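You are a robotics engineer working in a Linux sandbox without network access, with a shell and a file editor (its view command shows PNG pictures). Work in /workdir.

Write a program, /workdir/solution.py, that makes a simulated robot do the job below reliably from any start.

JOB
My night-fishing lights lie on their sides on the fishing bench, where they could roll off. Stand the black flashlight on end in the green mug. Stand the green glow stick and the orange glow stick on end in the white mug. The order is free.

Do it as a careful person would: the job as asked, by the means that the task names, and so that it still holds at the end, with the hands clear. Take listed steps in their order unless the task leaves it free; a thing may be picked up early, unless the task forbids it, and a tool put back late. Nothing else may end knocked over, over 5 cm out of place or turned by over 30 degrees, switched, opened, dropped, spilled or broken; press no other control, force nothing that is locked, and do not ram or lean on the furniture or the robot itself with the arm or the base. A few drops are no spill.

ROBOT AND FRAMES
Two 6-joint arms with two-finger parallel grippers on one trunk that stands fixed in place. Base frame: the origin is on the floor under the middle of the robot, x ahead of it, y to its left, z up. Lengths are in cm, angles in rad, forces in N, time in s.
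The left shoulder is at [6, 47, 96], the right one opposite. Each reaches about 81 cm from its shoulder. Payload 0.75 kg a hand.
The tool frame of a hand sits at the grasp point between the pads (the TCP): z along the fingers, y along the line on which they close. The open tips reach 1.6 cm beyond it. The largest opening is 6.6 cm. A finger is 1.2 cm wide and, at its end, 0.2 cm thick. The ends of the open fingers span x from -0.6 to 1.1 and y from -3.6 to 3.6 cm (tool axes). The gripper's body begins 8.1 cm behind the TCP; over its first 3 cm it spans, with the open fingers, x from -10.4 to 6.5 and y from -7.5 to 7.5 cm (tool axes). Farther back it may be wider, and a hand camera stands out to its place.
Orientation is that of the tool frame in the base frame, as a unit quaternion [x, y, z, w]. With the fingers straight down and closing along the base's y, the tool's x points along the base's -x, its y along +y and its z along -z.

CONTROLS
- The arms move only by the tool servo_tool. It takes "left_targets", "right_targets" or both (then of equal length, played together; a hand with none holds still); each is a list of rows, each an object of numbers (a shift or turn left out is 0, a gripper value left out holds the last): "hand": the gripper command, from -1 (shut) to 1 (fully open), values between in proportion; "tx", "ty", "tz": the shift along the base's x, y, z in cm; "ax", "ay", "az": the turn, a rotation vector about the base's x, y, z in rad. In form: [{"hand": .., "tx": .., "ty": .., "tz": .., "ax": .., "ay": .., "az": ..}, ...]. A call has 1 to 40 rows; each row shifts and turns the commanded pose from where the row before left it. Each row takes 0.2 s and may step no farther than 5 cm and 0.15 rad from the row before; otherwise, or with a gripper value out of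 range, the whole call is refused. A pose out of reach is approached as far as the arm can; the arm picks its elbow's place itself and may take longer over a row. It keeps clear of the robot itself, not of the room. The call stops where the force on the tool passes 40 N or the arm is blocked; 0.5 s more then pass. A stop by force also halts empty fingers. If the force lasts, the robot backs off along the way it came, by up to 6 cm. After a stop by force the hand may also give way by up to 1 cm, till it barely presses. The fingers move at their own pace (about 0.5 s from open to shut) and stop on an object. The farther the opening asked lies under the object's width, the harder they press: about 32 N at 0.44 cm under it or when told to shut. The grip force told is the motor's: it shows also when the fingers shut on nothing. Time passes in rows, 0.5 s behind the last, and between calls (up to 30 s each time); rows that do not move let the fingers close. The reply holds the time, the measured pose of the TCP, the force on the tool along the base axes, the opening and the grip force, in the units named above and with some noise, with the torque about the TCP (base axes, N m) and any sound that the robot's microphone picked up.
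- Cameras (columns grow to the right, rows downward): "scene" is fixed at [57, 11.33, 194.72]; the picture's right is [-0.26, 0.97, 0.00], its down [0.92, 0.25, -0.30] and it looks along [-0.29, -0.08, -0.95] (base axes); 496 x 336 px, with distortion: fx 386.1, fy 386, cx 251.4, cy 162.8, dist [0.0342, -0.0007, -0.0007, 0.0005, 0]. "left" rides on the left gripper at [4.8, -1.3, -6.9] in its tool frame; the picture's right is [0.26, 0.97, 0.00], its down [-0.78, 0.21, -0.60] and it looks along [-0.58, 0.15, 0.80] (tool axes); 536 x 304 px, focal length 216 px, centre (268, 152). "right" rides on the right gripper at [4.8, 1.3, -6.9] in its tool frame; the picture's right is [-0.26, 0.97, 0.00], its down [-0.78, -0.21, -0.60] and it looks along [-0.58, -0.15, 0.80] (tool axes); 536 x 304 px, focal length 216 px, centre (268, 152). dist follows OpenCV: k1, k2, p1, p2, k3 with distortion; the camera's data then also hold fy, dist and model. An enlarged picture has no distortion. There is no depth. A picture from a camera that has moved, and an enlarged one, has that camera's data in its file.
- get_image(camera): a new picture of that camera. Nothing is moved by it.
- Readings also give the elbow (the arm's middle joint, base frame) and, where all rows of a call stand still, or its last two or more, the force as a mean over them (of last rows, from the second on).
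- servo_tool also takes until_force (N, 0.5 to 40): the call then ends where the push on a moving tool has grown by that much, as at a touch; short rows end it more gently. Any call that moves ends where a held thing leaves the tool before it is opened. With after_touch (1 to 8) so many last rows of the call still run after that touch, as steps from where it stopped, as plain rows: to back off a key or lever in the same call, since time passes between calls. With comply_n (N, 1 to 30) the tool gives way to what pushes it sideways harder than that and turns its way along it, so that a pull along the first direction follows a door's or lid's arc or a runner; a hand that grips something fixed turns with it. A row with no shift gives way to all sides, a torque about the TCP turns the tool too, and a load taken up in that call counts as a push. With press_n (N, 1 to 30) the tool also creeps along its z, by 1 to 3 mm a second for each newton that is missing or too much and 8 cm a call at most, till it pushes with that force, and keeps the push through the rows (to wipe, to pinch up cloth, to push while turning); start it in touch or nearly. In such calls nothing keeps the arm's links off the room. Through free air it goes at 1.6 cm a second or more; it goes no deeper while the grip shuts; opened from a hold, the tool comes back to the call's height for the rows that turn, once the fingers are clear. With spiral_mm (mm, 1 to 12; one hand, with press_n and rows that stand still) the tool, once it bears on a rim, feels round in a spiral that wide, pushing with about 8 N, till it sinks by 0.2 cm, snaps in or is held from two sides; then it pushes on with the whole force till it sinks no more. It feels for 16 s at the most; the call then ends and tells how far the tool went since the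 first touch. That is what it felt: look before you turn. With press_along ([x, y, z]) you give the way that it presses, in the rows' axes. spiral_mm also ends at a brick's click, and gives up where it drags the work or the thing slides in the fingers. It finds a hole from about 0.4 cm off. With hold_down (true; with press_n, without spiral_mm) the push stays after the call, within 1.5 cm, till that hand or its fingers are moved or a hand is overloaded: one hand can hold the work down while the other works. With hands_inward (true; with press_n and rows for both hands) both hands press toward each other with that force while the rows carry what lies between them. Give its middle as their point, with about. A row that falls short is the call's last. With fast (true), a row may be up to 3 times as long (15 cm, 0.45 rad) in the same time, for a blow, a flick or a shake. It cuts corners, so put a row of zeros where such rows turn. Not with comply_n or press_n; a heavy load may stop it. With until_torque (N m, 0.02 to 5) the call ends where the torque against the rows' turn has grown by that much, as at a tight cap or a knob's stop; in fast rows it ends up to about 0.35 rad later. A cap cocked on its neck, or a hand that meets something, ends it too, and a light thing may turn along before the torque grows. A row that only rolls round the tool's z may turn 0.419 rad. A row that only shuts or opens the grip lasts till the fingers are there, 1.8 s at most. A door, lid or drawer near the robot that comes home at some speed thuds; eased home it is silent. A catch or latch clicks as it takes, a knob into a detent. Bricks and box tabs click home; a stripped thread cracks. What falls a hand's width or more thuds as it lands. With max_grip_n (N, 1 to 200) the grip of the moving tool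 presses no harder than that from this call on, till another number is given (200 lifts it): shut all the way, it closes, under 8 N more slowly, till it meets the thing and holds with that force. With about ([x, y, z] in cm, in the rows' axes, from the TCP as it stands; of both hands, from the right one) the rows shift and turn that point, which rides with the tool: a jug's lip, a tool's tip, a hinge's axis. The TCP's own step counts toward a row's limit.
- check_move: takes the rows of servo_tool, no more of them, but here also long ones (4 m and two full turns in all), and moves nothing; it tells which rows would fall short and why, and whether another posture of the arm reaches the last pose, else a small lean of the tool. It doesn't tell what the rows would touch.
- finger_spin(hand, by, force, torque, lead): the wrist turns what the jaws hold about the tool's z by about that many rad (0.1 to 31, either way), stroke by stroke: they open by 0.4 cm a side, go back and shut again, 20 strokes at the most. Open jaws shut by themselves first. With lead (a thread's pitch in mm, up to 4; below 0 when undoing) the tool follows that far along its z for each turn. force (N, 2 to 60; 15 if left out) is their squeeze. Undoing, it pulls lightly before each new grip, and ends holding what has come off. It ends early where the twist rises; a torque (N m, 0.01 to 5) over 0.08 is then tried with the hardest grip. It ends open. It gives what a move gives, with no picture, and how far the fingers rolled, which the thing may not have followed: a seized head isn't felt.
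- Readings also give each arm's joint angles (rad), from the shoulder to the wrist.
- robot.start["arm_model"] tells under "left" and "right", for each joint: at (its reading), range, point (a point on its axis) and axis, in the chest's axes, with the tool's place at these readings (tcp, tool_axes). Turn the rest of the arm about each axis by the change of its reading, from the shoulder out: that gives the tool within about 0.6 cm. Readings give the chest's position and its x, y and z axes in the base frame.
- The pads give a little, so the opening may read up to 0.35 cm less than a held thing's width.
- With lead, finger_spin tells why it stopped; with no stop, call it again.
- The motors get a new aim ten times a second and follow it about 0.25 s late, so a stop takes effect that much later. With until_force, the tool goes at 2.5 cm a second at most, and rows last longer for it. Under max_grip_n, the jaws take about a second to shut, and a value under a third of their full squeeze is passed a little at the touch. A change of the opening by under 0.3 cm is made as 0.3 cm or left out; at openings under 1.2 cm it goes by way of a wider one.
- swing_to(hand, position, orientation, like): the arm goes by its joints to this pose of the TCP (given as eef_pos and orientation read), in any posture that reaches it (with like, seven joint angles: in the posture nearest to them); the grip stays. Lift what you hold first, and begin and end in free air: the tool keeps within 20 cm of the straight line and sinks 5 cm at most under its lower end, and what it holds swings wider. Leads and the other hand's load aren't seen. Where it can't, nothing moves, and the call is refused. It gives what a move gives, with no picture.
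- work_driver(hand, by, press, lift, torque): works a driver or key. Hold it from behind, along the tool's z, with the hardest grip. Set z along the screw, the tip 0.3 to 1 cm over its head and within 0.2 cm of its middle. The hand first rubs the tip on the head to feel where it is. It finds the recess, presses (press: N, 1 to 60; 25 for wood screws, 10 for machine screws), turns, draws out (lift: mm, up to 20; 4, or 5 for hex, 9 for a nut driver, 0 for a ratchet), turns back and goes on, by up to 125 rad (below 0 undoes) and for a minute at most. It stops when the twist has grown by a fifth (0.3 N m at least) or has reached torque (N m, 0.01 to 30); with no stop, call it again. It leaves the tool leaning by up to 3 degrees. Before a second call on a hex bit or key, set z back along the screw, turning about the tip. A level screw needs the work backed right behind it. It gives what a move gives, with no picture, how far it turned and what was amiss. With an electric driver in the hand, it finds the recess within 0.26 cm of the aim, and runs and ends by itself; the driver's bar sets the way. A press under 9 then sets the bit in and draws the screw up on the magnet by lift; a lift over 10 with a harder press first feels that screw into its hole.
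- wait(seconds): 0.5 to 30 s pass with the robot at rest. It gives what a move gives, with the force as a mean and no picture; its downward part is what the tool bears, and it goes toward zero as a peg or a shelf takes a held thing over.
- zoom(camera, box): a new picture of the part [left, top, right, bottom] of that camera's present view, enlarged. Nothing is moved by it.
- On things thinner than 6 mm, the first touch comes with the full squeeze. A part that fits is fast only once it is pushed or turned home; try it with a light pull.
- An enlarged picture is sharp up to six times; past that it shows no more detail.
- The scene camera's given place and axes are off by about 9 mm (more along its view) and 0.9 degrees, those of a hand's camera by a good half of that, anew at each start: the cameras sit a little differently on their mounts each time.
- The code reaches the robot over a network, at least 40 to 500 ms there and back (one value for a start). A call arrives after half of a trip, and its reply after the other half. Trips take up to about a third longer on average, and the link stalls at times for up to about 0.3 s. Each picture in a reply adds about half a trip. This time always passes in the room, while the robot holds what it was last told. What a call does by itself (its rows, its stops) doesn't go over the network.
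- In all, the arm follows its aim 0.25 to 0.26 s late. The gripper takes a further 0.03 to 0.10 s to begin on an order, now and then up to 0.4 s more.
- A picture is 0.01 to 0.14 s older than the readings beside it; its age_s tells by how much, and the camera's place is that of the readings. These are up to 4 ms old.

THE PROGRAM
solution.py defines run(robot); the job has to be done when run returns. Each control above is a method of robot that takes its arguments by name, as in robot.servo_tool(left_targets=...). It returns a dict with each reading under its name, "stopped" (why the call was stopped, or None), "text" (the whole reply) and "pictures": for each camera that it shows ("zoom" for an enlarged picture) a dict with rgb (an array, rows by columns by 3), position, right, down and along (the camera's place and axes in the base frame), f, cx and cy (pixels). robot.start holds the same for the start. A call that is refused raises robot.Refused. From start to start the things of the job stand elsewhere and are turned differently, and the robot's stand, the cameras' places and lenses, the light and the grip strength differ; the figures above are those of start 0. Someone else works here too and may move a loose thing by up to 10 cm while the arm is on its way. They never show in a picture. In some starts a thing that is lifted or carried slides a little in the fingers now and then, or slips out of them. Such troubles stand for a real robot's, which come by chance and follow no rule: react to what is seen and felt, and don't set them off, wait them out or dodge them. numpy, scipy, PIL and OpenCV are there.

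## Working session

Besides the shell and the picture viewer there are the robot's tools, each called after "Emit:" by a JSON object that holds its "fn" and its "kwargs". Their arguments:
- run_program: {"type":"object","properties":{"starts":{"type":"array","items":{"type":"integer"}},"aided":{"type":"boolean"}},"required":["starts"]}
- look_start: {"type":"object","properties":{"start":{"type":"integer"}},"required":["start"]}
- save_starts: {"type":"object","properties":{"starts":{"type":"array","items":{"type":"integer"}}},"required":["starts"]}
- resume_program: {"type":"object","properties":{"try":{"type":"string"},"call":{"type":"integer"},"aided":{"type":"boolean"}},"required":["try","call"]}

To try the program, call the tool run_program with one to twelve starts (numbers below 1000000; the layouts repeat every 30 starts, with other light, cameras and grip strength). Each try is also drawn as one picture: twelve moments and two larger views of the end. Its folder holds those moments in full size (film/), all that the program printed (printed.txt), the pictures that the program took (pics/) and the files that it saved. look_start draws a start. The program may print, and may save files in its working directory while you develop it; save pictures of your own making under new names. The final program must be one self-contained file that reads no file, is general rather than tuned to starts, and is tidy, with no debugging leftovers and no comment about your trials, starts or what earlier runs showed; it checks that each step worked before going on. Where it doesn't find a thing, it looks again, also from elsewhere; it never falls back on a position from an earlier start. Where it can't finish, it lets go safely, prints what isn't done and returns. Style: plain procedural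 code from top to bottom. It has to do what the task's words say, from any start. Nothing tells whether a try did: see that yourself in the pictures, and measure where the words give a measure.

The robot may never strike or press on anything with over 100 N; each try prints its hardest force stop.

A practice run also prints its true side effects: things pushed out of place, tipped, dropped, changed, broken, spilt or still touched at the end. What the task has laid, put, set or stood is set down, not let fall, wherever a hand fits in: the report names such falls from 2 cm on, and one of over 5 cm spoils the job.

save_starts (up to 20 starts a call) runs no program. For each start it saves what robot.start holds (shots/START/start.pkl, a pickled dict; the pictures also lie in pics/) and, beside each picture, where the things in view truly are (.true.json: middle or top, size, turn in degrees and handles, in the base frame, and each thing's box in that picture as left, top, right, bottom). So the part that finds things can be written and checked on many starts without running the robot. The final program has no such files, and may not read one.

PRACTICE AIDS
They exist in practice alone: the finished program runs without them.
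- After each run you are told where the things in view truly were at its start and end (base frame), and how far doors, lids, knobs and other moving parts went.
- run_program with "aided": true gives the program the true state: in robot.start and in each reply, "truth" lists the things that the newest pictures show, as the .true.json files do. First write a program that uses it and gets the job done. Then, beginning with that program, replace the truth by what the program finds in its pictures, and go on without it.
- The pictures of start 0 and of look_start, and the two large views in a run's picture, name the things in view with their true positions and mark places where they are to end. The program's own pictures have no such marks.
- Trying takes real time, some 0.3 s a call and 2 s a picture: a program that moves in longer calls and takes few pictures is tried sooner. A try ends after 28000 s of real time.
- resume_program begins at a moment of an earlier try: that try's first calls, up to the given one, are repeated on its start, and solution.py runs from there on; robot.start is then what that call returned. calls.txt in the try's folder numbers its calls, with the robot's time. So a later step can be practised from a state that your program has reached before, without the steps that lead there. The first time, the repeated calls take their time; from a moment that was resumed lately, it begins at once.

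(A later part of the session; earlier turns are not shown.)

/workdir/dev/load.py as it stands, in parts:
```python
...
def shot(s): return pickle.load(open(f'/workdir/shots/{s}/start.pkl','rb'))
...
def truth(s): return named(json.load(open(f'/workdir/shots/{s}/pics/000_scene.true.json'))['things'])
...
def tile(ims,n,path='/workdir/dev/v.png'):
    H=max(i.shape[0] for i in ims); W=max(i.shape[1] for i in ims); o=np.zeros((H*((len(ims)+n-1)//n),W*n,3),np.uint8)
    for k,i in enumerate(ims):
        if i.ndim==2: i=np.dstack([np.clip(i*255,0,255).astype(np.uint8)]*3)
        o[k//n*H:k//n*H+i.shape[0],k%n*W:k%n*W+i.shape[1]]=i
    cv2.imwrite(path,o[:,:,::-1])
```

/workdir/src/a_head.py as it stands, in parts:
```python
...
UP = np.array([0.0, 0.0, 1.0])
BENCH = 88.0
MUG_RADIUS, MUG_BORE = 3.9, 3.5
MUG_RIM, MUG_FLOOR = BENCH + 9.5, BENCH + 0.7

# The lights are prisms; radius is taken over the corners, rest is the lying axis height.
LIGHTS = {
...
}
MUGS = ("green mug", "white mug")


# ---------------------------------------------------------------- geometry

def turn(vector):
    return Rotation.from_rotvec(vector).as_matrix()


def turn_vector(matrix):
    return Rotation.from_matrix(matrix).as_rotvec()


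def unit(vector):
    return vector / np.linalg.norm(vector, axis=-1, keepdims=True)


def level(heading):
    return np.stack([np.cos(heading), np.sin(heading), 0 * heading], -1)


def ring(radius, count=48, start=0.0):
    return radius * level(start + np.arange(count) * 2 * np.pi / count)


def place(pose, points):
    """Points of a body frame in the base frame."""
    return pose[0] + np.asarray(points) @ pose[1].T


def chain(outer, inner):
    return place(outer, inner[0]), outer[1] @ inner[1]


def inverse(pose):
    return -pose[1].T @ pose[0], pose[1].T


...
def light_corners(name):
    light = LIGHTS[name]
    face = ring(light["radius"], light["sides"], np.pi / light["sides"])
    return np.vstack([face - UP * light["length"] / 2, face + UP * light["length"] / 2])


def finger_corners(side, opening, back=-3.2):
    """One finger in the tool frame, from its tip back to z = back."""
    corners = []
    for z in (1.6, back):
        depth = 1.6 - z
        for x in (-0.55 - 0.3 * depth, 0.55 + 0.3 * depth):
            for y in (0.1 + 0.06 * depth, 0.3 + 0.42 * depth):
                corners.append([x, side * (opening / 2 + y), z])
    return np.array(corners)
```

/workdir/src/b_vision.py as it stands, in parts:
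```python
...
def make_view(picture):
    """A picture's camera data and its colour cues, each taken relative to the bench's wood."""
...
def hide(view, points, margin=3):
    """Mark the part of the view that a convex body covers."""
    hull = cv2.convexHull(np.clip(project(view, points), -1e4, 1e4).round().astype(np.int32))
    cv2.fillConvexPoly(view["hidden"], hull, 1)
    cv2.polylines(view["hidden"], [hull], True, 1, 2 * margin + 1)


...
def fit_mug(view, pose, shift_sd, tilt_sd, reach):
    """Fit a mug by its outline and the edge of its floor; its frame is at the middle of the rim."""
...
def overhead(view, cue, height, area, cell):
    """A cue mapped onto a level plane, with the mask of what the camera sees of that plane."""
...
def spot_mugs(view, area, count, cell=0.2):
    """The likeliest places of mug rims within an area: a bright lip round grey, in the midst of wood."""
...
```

```bash
cd /workdir
python3 - <<'E'
s=open('src/a_head.py').read()
a=s.index('def finger_corners')
s=s[:a]+'''def finger_corners(side, opening, back):
    """One finger in the tool frame, from its tip back to z = back."""
    corners = []
    for z in (TIP[2], back):
        depth = TIP[2] - z
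        for x in (-0.2 - 0.35 * depth, 0.79 + 0.2 * depth):
            for y in (0.04 + 0.094 * depth, 0.17 + 0.45 * depth):
                corners.append([x, side * (opening / 2 + y), z])
    return np.array(corners)


def grip_pose(name, slant, inset, roll=0.0):
    """The tool's pose in a light's frame: fingers at an angle to it, their tips inset from its top end."""
    light = LIGHTS[name]
    depth = min(0.6, light["rest"] - 0.15 - 0.5 * np.cos(slant) - light["opening"] / 2 * abs(np.sin(roll)))
    rotation = turn(roll * UP) @ turn([0, slant, 0])
    return np.array([depth, 0, inset - light["length"] / 2]) - rotation @ TIP, rotation


def backed(pose, distance):
    """A tool pose drawn back along its fingers."""
    return pose[0] - distance * pose[1][:, 2], pose[1]


def raised(pose, height):
    return pose[0] + height * UP, pose[1]

'''
a=s.index('# The lights are prisms'); b=s.index('MUGS = ')
s=s[:a]+'''# The lights are prisms; radius is taken over the corners and rest is the height of the lying axis.
# They are approached with that opening and held at one of the slants (the best first),
# with the fingertips inset from the end that is to be the top.
STICK = dict(length=14.0, radius=0.8, sides=6, rest=0.7, mug="white mug",
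             opening=4.6, inset=3.0, slants=np.radians([60, 53, 67, 46, 74, 80]))
LIGHTS = {
    "flashlight": dict(length=10.0, radius=2.0, sides=8, rest=1.9, mug="green mug",
                       opening=6.6, inset=1.8, slants=np.radians([52, 47, 57, 62])),
    "green stick": STICK,
    "orange stick": STICK,
}
'''+s[b:]
s=s.replace('''MUGS = ("green mug", "white mug")
''','''MUGS = ("green mug", "white mug")

SIDE = {"right": 1, "left": -1}
UPPER_ARM, UPPER_ARM_BEND, FOREARM, HAND_LENGTH = 30.59, 0.1974, 30.0, 20.0
TIP = np.array([0.3, 0.0, 1.6])
FULL_OPENING = 6.6
# The joints' ranges, less the stretched elbow and the straight wrist, where the arm loses its way.
JOINT_LOW = np.array([-3.05, -1.81, 0.35, -3.05, 0.25, -3.05])
JOINT_HIGH = np.array([3.05, 1.22, 3.10, 3.05, 2.19, 3.05])
# How far a joint's command has to lead before friction lets the joint move.
JOINT_PLAY = np.array([0.007, 0.016, 0.011, 0.003, 0.004, 0.003])
# Distances from the grip at which the hand stops to look on its way in.
STATIONS = (14.0, 7.0, 3.0)
LIFT = 13.0
''')
open('src/a_head.py','w').write(s)
E
cat > src/c_plan.py <<'E'

# ---------------------------------------------------------------- arm model and planning

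def spin(axis, angles):
    return turn(np.multiply.outer(angles, np.eye(3)[axis]))


def shoulder(hand):
    return np.array([6.0, -47.0 * SIDE[hand], 96.0])


def arm_pose(hand, joints):
    """Tool position, tool rotation and forearm direction for joint angles (one set or many)."""
    q = np.moveaxis(joints, -1, 0)
    base = spin(2, SIDE[hand] * q[0])
    forearm = base @ spin(1, q[1] + q[2])
    tool = forearm @ spin(2, SIDE[hand] * q[3]) @ spin(1, q[4]) @ spin(2, SIDE[hand] * q[5])
    elbow = shoulder(hand) + UPPER_ARM * (base @ spin(1, q[1] + UPPER_ARM_BEND))[..., 2]
    return elbow + FOREARM * forearm[..., 2] + HAND_LENGTH * tool[..., 2], tool, forearm[..., 2]


def joints_for(hand, poses):
    """Joint angles for tool poses; a pose out of reach gives the stretched arm."""
    position, tool = (np.array([pose[k] for pose in poses]) for k in (0, 1))
    x, y, z = (position - HAND_LENGTH * tool[..., 2] - shoulder(hand)).T
    cosine = (x * x + y * y + z * z - UPPER_ARM ** 2 - FOREARM ** 2) / (2 * UPPER_ARM * FOREARM)
    elbow = np.arccos(np.clip(cosine, -1, 1))
    pitch = np.arctan2(np.hypot(x, y), z) - np.arctan2(FOREARM * np.sin(elbow), UPPER_ARM + FOREARM * np.cos(elbow))
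    yaw = np.arctan2(y, x)
    wrist = (spin(2, yaw) @ spin(1, pitch + elbow)).transpose(0, 2, 1) @ tool
    return np.column_stack([
        SIDE[hand] * yaw, pitch - UPPER_ARM_BEND, elbow + UPPER_ARM_BEND,
        SIDE[hand] * np.arctan2(wrist[:, 1, 2], wrist[:, 0, 2]), np.arccos(np.clip(wrist[:, 2, 2], -1, 1)),
        SIDE[hand] * np.arctan2(wrist[:, 2, 1], -wrist[:, 2, 0])])


def headroom(joints):
    """The least distance to a joint's limit over a run of postures; negative if the run breaks."""
    if len(joints) > 1 and abs(np.diff(joints, axis=0)).max() > 1.2:
        return -1.0
    return min((joints - JOINT_LOW).min(), (JOINT_HIGH - joints).min())


def hand_balls(hand, opening):
    """Balls (x, y, z, radius) in the tool frame that cover the hand; the first four are the fingertips."""
    finger = [(0.25, 0.3, 1.1, 0.55), (0.15, 0.6, -0.2, 0.85)]
    finger += [(x * side, y, z, r) for x, y, z, r in ((0.6, 1.0, -1.9, 1.1), (1.1, 1.4, -4.2, 1.5), (0.9, 1.5, -6.7, 1.6))
               for side in (-1, 1)]
    balls = [(x, side * (opening / 2 + y), z, r) for x, y, z, r in finger for side in (-1, 1)]
    balls += [(x, y, -9.5, 1.8) for x in (-1.9, 1.5) for y in np.linspace(-6.1, 6.1, 7)]
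    balls += [(5.6, 1.5 * SIDE[hand], -8.4, 1.3), (-5, 0, -11.5, 2.2), (-9, -0.6, -12, 3), (-9, 0.6, -12, 3)]
    return np.array(balls + [(0, 0, z, 3.4) for z in (-13, -16.5, -20)])


def light_balls(name, pose):
    light = LIGHTS[name]
    centres = place(pose, np.outer(np.linspace(-1, 1, 9), UP) * (light["length"] - light["radius"]) / 2)
    return np.column_stack([centres, np.full(9, light["radius"])])


def box_gap(*excess):
    """Signed distance to a box, given how far a point lies beyond each pair of its sides."""
    excess = np.stack(np.broadcast_arrays(*excess))
    return np.linalg.norm(np.maximum(excess, 0), axis=0) + np.minimum(excess.max(0), 0)


def gap_to_things(world, points, skip=()):
    """Distance from points to the nearest thing on the bench."""
    height = points[..., 2]
    gap = gap_to_clutter(world["clutter"], points)
    for name, pose in world["things"].items():
        if name in skip:
            continue
        x, y, z = np.moveaxis(place(inverse(pose), points), -1, 0)
        if name in MUGS:
            gap = np.minimum(gap, box_gap(np.hypot(x, y) - MUG_RADIUS, height - MUG_RIM))
            gap = np.minimum(gap, box_gap(abs(x - 5.5) - 2.2, abs(y) - 0.8, height - MUG_RIM + 0.5))
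        else:
            gap = np.minimum(gap, box_gap(np.hypot(x, y) - LIGHTS[name]["radius"], abs(z) - LIGHTS[name]["length"] / 2))
    return gap


def gap_to_clutter(clutter, points):
    """Distance from points to the other things, which are known only by the wood that they hide."""
    def on_map(kind, height, of):
        ground = clutter["eye"] + (of - clutter["eye"]) * (clutter["eye"][2] - CLUTTER_PLANE) / (clutter["eye"][2] - height)
        cells = (ground[..., :2] - [BENCH_AREA[0], BENCH_AREA[2]]) / CLUTTER_CELL
        return map_coordinates(clutter[kind], np.moveaxis(cells, -1, 0), order=1, mode="nearest")

    height = points[..., 2]
    beside = np.minimum(on_map("tall", CLUTTER_PLANE, points), on_map("tall", BENCH + 10, points))
    behind = 0.8 * on_map("tall", np.minimum(height, BENCH + 40)[..., None], points)
    tall = box_gap(np.maximum(beside, behind), height - BENCH - 27)
    return np.minimum(tall, box_gap(on_map("low", CLUTTER_PLANE, points), height - BENCH - 3))


def clearance(world, hand, joints, opening, held=None, skip=()):
    """For each posture, the least gap from the arm, and the (name, pose in the tool) it holds, to the room."""
    position, tool, forearm = arm_pose(hand, joints)
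    balls = hand_balls(hand, opening)
    near_bench = np.arange(len(balls)) < 4
    if held:
        balls = np.vstack([balls, light_balls(*held)])
        near_bench = np.r_[near_bench, np.ones(9, bool)]
    centres = position[:, None] + balls[:, :3] @ tool.transpose(0, 2, 1)
    arm = (position - HAND_LENGTH * tool[..., 2])[:, None] - np.array([[5], [11], [17], [23]]) * forearm[:, None]
    centres, radii = np.concatenate([centres, arm], 1), np.r_[balls[:, 3], [3.3] * 4]
    over_bench = np.where(np.r_[near_bench, [False] * 4], np.inf, centres[..., 2] - BENCH)
    return (np.minimum(gap_to_things(world, centres, skip), over_bench) - radii).min(1)


def plan_swing(world, hand, first, last, opening, held=None):
    """A run of postures from one to another, arched as far as it must be to keep clear; or None."""
    skip = held[:1] if held else ()
    part = np.linspace(0, 1, int(abs(last - first).max() / 0.08) + 8)[:, None]
    ends = clearance(world, hand, np.array([first, last]), opening, held, skip)
    wanted = np.minimum(3.0, np.minimum(ends[0] + 8 * part[:, 0], ends[1] + 8 * (1 - part[:, 0])) - 0.5)
    lowest = min(arm_pose(hand, first)[0][2], arm_pose(hand, last)[0][2]) - 2.5
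    for arch, pace in itertools.product((0, 0.1, 0.2, 0.35, 0.5), (1, 2, 0.5)):
        share = np.hstack([np.tile(part, 3), np.tile(1 - (1 - part ** max(pace, 1)) ** max(1 / pace, 1), 3)])
        joints = first + (last - first) * share - arch * np.sin(np.pi * part) * [0, 1, 0, 0, 0, 0]
        if (clearance(world, hand, joints, opening, held, skip) >= wanted).all():
            if arm_pose(hand, joints)[0][:, 2].min() >= lowest:
                return joints
    return None


def rating(room, gap):
    """How comfortable a move is, from its joint headroom and its gap to the things around."""
    return 8 * min(room, 0.25) + min(gap, 3.0) if room > 0.06 and gap > 0.8 else -np.inf


def plan_grips(world, name, pose, inset, slants, rolls=(0.0,)):
    """The possible ways to take a lying light, the best first."""
    opening, plans = LIGHTS[name]["opening"], []
    for hand, end, (rank, slant), roll in itertools.product(SIDE, (0, np.pi), enumerate(slants), rolls):
        light = (pose[0], turn(end * UP) @ pose[1])
        grip = grip_pose(name, slant, inset, roll)
        tool = chain(light, grip)
        way_in = joints_for(hand, [backed(tool, back) for back in (STATIONS[0], 10.5, 7, 4.5, 2, 0)])
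        if headroom(way_in) <= 0.06:
            continue
        gap = (clearance(world, hand, way_in, opening, skip=[name]) - [1.5, 0.8, 0.4, 0, 0, 0]).min()
        for draw_back in (0.0, 0.5, 1.0):
            lift = [raised(backed(tool, part * draw_back / np.sin(slant)), part * (1 - draw_back))
                    for part in np.linspace(0, LIFT, 6)]
            way_out = joints_for(hand, lift)
            gap_out = clearance(world, hand, way_out, opening, (name, inverse(grip)), [name]).min()
            score = rating(min(headroom(way_in), headroom(way_out)), min(gap, gap_out + 0.5))
            if score > -np.inf:
                plans.append(dict(name=name, hand=hand, light=light, grip=grip, slant=slant, start=way_in[0],
                                  lift=lift[-1][0] - tool[0], lifted=way_out[-1],
                                  score=score - 0.15 * rank - 0.8 * draw_back - 4 * abs(roll)))
    return sorted(plans, key=lambda plan: -plan["score"])


def stand_spot(world, name):
    """Where a light's foot goes, from the mug's middle, and the way down along it.

    The sticks share their mug, so each goes to one side of it and leans a little outward.
    """
    mug = LIGHTS[name]["mug"]
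    if name == "flashlight":
        return np.zeros(3), -UP
    sides = ring(1.0, 24)
    others = [light_balls(other, world["things"][other])[:, :3] - world["things"][mug][0]
              for other in world["standing"] if LIGHTS[other]["mug"] == mug]
    side = sides[0]
    if others:
        apart = np.linalg.norm(1.7 * sides[:, None, :2] - np.vstack(others)[:, :2], axis=2)
        side = sides[np.argmax(apart.min(1) + 0.2 * apart.mean(1))]
    return 1.5 * side, -unit(UP + 0.06 * side)


def stand_pose(name, in_hand, foot, rotation):
    """The tool position that puts a held light's lower end at foot, with the tool so turned."""
    return foot - rotation @ place(in_hand, UP * LIGHTS[name]["length"] / 2), rotation


def plan_stands(world, name, hand, in_hand):
    """The possible ways to stand a held light in its mug, the best first."""
    mug, width, plans = LIGHTS[name]["mug"], 2 * LIGHTS[name]["radius"] + 1, []
    offset, down = stand_spot(world, name)
    foot = world["things"][mug][0] + offset - UP * (MUG_RIM - MUG_FLOOR)
    for heading, hover in itertools.product(np.arange(-2.6, 2.61, 0.13), (11.5, 16.5)):
        across = unit(np.cross(down, level(heading)))
        tool = stand_pose(name, in_hand, foot, np.column_stack([np.cross(across, down), across, down]) @ in_hand[1].T)
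        way_in = joints_for(hand, [raised(tool, height) for height in (hover, 8, 4, 0)] + [backed(tool, 4)])
        if headroom(way_in) > 0.06:
            gap = clearance(world, hand, way_in, width, skip=[name, mug]).min() + 0.7
            above = clearance(world, hand, way_in[:1], width, (name, in_hand), [name])[0] - 1.0
            score = rating(headroom(way_in) - 0.04, min(gap, above + 10 * (above > 0.8)))
            if score > -np.inf:
                plans.append(dict(start=way_in[0], hover=hover, score=score - 0.05 * hover))
    return sorted(plans, key=lambda plan: -plan["score"])


def plan_direct(world, name, pose, home):
    """The best way to take a lying light from where it is straight to its mug, or None."""
    light, stands, pairs = LIGHTS[name], {}, []
    for grip in plan_grips(world, name, pose, light["inset"], light["slants"]):
        key = grip["hand"], grip["slant"]
        if key not in stands:
            stands[key] = plan_stands(world, name, grip["hand"], inverse(grip["grip"]))
        for stand in stands[key][:6]:
            way = abs(stand["start"] - grip["lifted"]).max()
            pairs.append(dict(grip, stand=stand, score=grip["score"] + stand["score"] - 0.2 * way))
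    for plan in sorted(pairs, key=lambda plan: -plan["score"])[:12]:
        hand, held = plan["hand"], (name, inverse(plan["grip"]))
        if (plan_swing(world, hand, plan["lifted"], plan["stand"]["start"], light["opening"], held) is not None
                and plan_swing(world, hand, home[hand], plan["start"], light["opening"]) is not None):
            return plan
    return None

E
cat >> src/b_vision.py <<'E'

def map_clutter(view, things):
    """Distance maps to whatever else covers the bench, split into big (tall) and small (low) things."""
    known = dict(view, hidden=np.zeros_like(view["hidden"]))
    for name, pose in things.items():
        if name in MUGS:
            hide(known, place(pose, np.vstack([ring(5.2), ring(5.2) - UP * (MUG_RIM - BENCH)])))
            hide(known, place(pose, list(itertools.product((3, 8.5), (-1.5, 1.5), (0, -8)))))
        else:
            hide(known, place(pose, light_corners(name)), margin=5)
    wood, seen, points = overhead(view, "wood", CLUTTER_PLANE, BENCH_AREA, CLUTTER_CELL)
    covered = overhead(known, "wood", CLUTTER_PLANE, BENCH_AREA, CLUTTER_CELL)[1] < seen
    x = points[..., 0]
    edge = x[np.argmax(wood.sum(1) > 0.45 * seen.sum(1) + 1), 0]
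    other = ((wood < 0.5) & (seen > 0) & ~covered & (x > edge + 3)).astype(np.uint8)

    def disc(radius):
        return cv2.getStructuringElement(cv2.MORPH_ELLIPSE, (int(radius / CLUTTER_CELL) * 2 + 1,) * 2)

    other = cv2.morphologyEx(other, cv2.MORPH_OPEN, disc(0.5))
    big = cv2.morphologyEx(cv2.morphologyEx(other, cv2.MORPH_CLOSE, disc(0.5)), cv2.MORPH_OPEN, disc(2.5))
    tall = (cv2.dilate(big, disc(5)) * other > 0) | ((seen == 0) & (x > edge + 27))
    low = (other > 0) | ((seen == 0) & (x > edge))

    def distance(mask):
        return CLUTTER_CELL * cv2.distanceTransform((~mask).astype(np.uint8), cv2.DIST_L2, 5)

    return dict(eye=view["pose"][0], edge=edge, tall=distance(tall), low=distance(low))

E
python3 - <<'E'
s=open('/workdir/src/a_head.py').read()
s=s.replace('''MUG_RADIUS, MUG_BORE =''','''BENCH_AREA = (22.0, 76.0, -62.0, 58.0)
CLUTTER_PLANE, CLUTTER_CELL = BENCH + 1.0, 0.5
MUG_RADIUS, MUG_BORE =''')
open('/workdir/src/a_head.py','w').write(s)
E
cat > dev/t_plan.py <<'E'
import sys; exec(open('/workdir/dev/load.py').read())
def true_world(s):
    v=make_view(shot(s)['pictures']['scene']); T=truth(s); d=shot(s)
    E=[]
    for p in spot_mugs(v,BENCH_AREA,4):
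        f=fit_mug(v,p,[1,1,.03],.01,3); E.append((f[2],min([T[n][0]-f[0][0] for n in MUGS],key=np.linalg.norm)))
    E.sort(key=lambda e:-e[0]); v['pose']=(v['pose'][0]+(E[0][1]+E[1][1])/2*[1,1,0],v['pose'][1])
    for h in SIDE:
        q=np.delete(d[h+'_joint angles'],2); p,R,fa=arm_pose(h,q)
        for b in np.vstack([hand_balls(h,6.6)]): hide(v,place((p,R),b[:3])+ring(b[3]+3.5,10))
    v['cues']['wood'][v['hidden']>0]=1; v['hidden'][:]=0
    return dict(things=T,clutter=map_clutter(v,T),standing=[]),v
HOME={h:joints_for(h,[(np.array([30,-47.*SIDE[h],116]),np.diag([-1.,1,-1]))])[0] for h in SIDE}
if __name__=='__main__':
  ims=[]
  for s in range(30):
    W,v=true_world(s); t=time.time(); o=[]
    c=W['clutter']; ims.append(cv2.resize(np.dstack([c['tall']==0,c['low']==0,gap_to_things(W,overhead(v,'wood',88.7,BENCH_AREA,.5)[2])<0]).astype(np.uint8)*255,None,fx=1.2,fy=1.2))
    for n in LIGHTS:
        p=plan_direct(W,n,W['things'][n],HOME)
        o.append(f"{n[:5]}: {p['hand'][0]} {np.degrees(p['slant']):.0f} {p['score']:.1f} ({p['stand']['score']:.1f})" if p else f"{n[:5]}: NONE g{len(plan_grips(W,n,W['things'][n],LIGHTS[n]['inset'],LIGHTS[n]['slants']))}    ")
    print(s,c['edge'],' | '.join(o),round(time.time()-t,1))
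  tile(ims,5)
E
python3 dev/t_plan.py
```

```text
0 35.5 flash: r 52 8.5 (4.2) | green: NONE g0     | orang: l 60 8.3 (4.4) 0.4
1 30.5 flash: r 62 8.4 (4.2) | green: NONE g0     | orang: l 60 7.9 (4.4) 0.5
2 35.5 flash: r 62 7.9 (4.2) | green: r 80 7.1 (4.4) | orang: l 60 8.3 (4.4) 0.5
3 22.0 flash: r 57 8.5 (4.2) | green: r 80 7.8 (4.4) | orang: NONE g0     0.3
4 35.0 flash: r 52 8.8 (4.2) | green: r 74 8.0 (4.4) | orang: l 60 8.3 (4.4) 0.5
5 28.5 flash: r 52 8.8 (4.2) | green: r 67 8.0 (4.4) | orang: l 60 8.3 (4.4) 0.7
6 35.0 flash: r 52 8.8 (4.2) | green: r 74 8.0 (4.4) | orang: NONE g0     0.3
7 35.5 flash: r 52 7.1 (4.2) | green: l 67 7.4 (4.4) | orang: l 60 8.3 (4.4) 0.5
8 40.5 flash: r 62 8.3 (4.2) | green: NONE g0     | orang: l 60 8.4 (4.4) 0.3
9 22.0 flash: r 52 8.6 (4.0) | green: NONE g0     | orang: l 67 8.2 (4.4) 0.4
10 22.0 flash: NONE g0     | green: l 53 7.8 (4.4) | orang: NONE g0     0.4
11 36.0 flash: r 62 8.3 (4.2) | green: r 53 6.7 (4.3) | orang: NONE g0     0.3
12 35.5 flash: r 52 8.7 (4.2) | green: NONE g0     | orang: l 80 6.8 (4.4) 0.4
13 30.0 flash: r 52 8.7 (4.2) | green: NONE g0     | orang: l 67 8.2 (4.4) 0.4
14 30.5 flash: NONE g0     | green: l 46 7.4 (4.4) | orang: l 60 8.3 (4.4) 0.5
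15 22.0 flash: NONE g0     | green: NONE g0     | orang: NONE g0     0.1
16 40.5 flash: r 52 8.6 (4.2) | green: l 53 7.3 (4.4) | orang: NONE g0     0.3
17 22.0 flash: NONE g0     | green: NONE g0     | orang: NONE g0     0.1
18 35.5 flash: r 52 8.8 (4.2) | green: l 60 8.4 (4.4) | orang: l 60 8.2 (4.4) 0.7
19 22.0 flash: NONE g0     | green: l 60 8.3 (4.4) | orang: NONE g0     0.4
20 22.0 flash: NONE g0     | green: NONE g0     | orang: NONE g0     0.1
21 35.5 flash: r 62 8.5 (4.2) | green: r 60 8.0 (4.4) | orang: l 80 7.9 (4.4) 0.5
22 40.5 flash: r 52 8.8 (4.2) | green: r 60 7.1 (4.4) | orang: NONE g0     0.3
23 30.5 flash: r 52 8.7 (4.2) | green: r 60 8.4 (4.4) | orang: l 60 7.5 (4.4) 0.7
24 22.0 flash: NONE g0     | green: NONE g0     | orang: NONE g0     0.2
25 35.5 flash: r 62 8.3 (4.2) | green: NONE g0     | orang: l 60 8.3 (4.4) 0.4
26 35.5 flash: r 57 8.4 (4.2) | green: r 80 7.4 (4.4) | orang: NONE g0     0.4
27 22.0 flash: NONE g0     | green: NONE g0     | orang: NONE g0     0.1
28 35.5 flash: r 62 7.8 (4.2) | green: r 67 7.5 (4.4) | orang: l 60 8.2 (4.4) 0.4
29 40.5 flash: r 62 8.5 (4.2) | green: r 60 8.1 (4.4) | orang: l 60 8.3 (4.4) 0.5
```

View /workdir/dev/v.png

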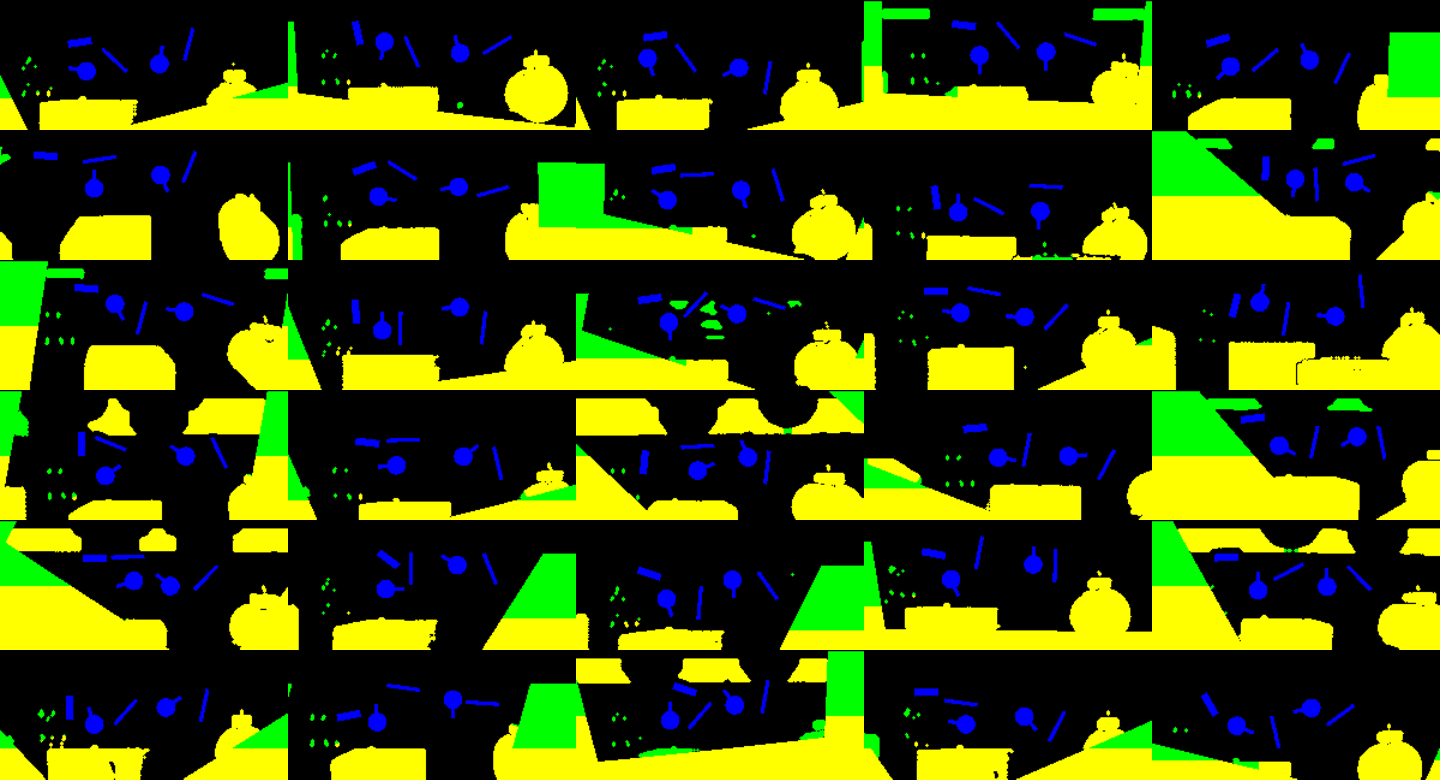

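```bash
cd /workdir; ls; wc -l src/*.py dev/*.py; cat src/a_head.py
```

```text
dev
pics
runs
shots
solution.py
src
start0
  122 src/a_head.py
  226 src/b_vision.py
  214 src/c_plan.py
   28 dev/common.py
   31 dev/exp1.py
   32 dev/exp2.py
   39 dev/exp3.py
   24 dev/gripview.py
   16 dev/kin.py
   25 dev/load.py
   11 dev/montage.py
   10 dev/t_cues.py
   49 dev/t_finger.py
   23 dev/t_plan.py
    8 dev/t_scene.py
   43 dev/truecam.py
  901 total
"""Stand the flashlight in the green mug and both glow sticks in the white mug.

Each light is gripped near one end with the hand leaning back, so that a quarter
turn leaves it hanging upright with the hand camera looking down along it.  The
scene camera gives the rough layout; the hand camera guides the last centimetres.
Lengths are in cm and angles in rad.  A pose is a pair (position, rotation matrix).
"""
import itertools

import cv2
import numpy as np
from scipy.ndimage import map_coordinates
from scipy.spatial.transform import Rotation

UP = np.array([0.0, 0.0, 1.0])
BENCH = 88.0
BENCH_AREA = (22.0, 76.0, -62.0, 58.0)
CLUTTER_PLANE, CLUTTER_CELL = BENCH + 1.0, 0.5
MUG_RADIUS, MUG_BORE = 3.9, 3.5
MUG_RIM, MUG_FLOOR = BENCH + 9.5, BENCH + 0.7

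# The lights are prisms; radius is taken over the corners and rest is the height of the lying axis.
# They are approached with that opening and held at one of the slants (the best first),
# with the fingertips inset from the end that is to be the top.
STICK = dict(length=14.0, radius=0.8, sides=6, rest=0.7, mug="white mug",
             opening=4.6, inset=3.0, slants=np.radians([60, 53, 67, 46, 74, 80]))
LIGHTS = {
    "flashlight": dict(length=10.0, radius=2.0, sides=8, rest=1.9, mug="green mug",
                       opening=6.6, inset=1.8, slants=np.radians([52, 47, 57, 62])),
    "green stick": STICK,
    "orange stick": STICK,
}
MUGS = ("green mug", "white mug")

SIDE = {"right": 1, "left": -1}
UPPER_ARM, UPPER_ARM_BEND, FOREARM, HAND_LENGTH = 30.59, 0.1974, 30.0, 20.0
TIP = np.array([0.3, 0.0, 1.6])
FULL_OPENING = 6.6
# The joints' ranges, less the stretched elbow and the straight wrist, where the arm loses its way.
JOINT_LOW = np.array([-3.05, -1.81, 0.35, -3.05, 0.25, -3.05])
JOINT_HIGH = np.array([3.05, 1.22, 3.10, 3.05, 2.19, 3.05])
# How far a joint's command has to lead before friction lets the joint move.
JOINT_PLAY = np.array([0.007, 0.016, 0.011, 0.003, 0.004, 0.003])
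# Distances from the grip at which the hand stops to look on its way in.
STATIONS = (14.0, 7.0, 3.0)
LIFT = 13.0


# ---------------------------------------------------------------- geometry

def turn(vector):
    return Rotation.from_rotvec(vector).as_matrix()


def turn_vector(matrix):
    return Rotation.from_matrix(matrix).as_rotvec()


def unit(vector):
    return vector / np.linalg.norm(vector, axis=-1, keepdims=True)


def level(heading):
    return np.stack([np.cos(heading), np.sin(heading), 0 * heading], -1)


def ring(radius, count=48, start=0.0):
    return radius * level(start + np.arange(count) * 2 * np.pi / count)


def place(pose, points):
    """Points of a body frame in the base frame."""
    return pose[0] + np.asarray(points) @ pose[1].T


def chain(outer, inner):
    return place(outer, inner[0]), outer[1] @ inner[1]


def inverse(pose):
    return -pose[1].T @ pose[0], pose[1].T


def lying(centre, heading):
    """Pose of a lying light: z runs along it and y across it, level with the bench."""
    along = level(heading)
    return np.array(centre, float), np.column_stack([-UP, np.cross(UP, along), along])


def light_corners(name):
    light = LIGHTS[name]
    face = ring(light["radius"], light["sides"], np.pi / light["sides"])
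    return np.vstack([face - UP * light["length"] / 2, face + UP * light["length"] / 2])


def finger_corners(side, opening, back):
    """One finger in the tool frame, from its tip back to z = back."""
    corners = []
    for z in (TIP[2], back):
        depth = TIP[2] - z
        for x in (-0.2 - 0.35 * depth, 0.79 + 0.2 * depth):
            for y in (0.04 + 0.094 * depth, 0.17 + 0.45 * depth):
                corners.append([x, side * (opening / 2 + y), z])
    return np.array(corners)


def grip_pose(name, slant, inset, roll=0.0):
    """The tool's pose in a light's frame: fingers at an angle to it, their tips inset from its top end."""
    light = LIGHTS[name]
    depth = min(0.6, light["rest"] - 0.15 - 0.5 * np.cos(slant) - light["opening"] / 2 * abs(np.sin(roll)))
    rotation = turn(roll * UP) @ turn([0, slant, 0])
    return np.array([depth, 0, inset - light["length"] / 2]) - rotation @ TIP, rotation


def backed(pose, distance):
    """A tool pose drawn back along its fingers."""
    return pose[0] - distance * pose[1][:, 2], pose[1]


def raised(pose, height):
    return pose[0] + height * UP, pose[1]
```

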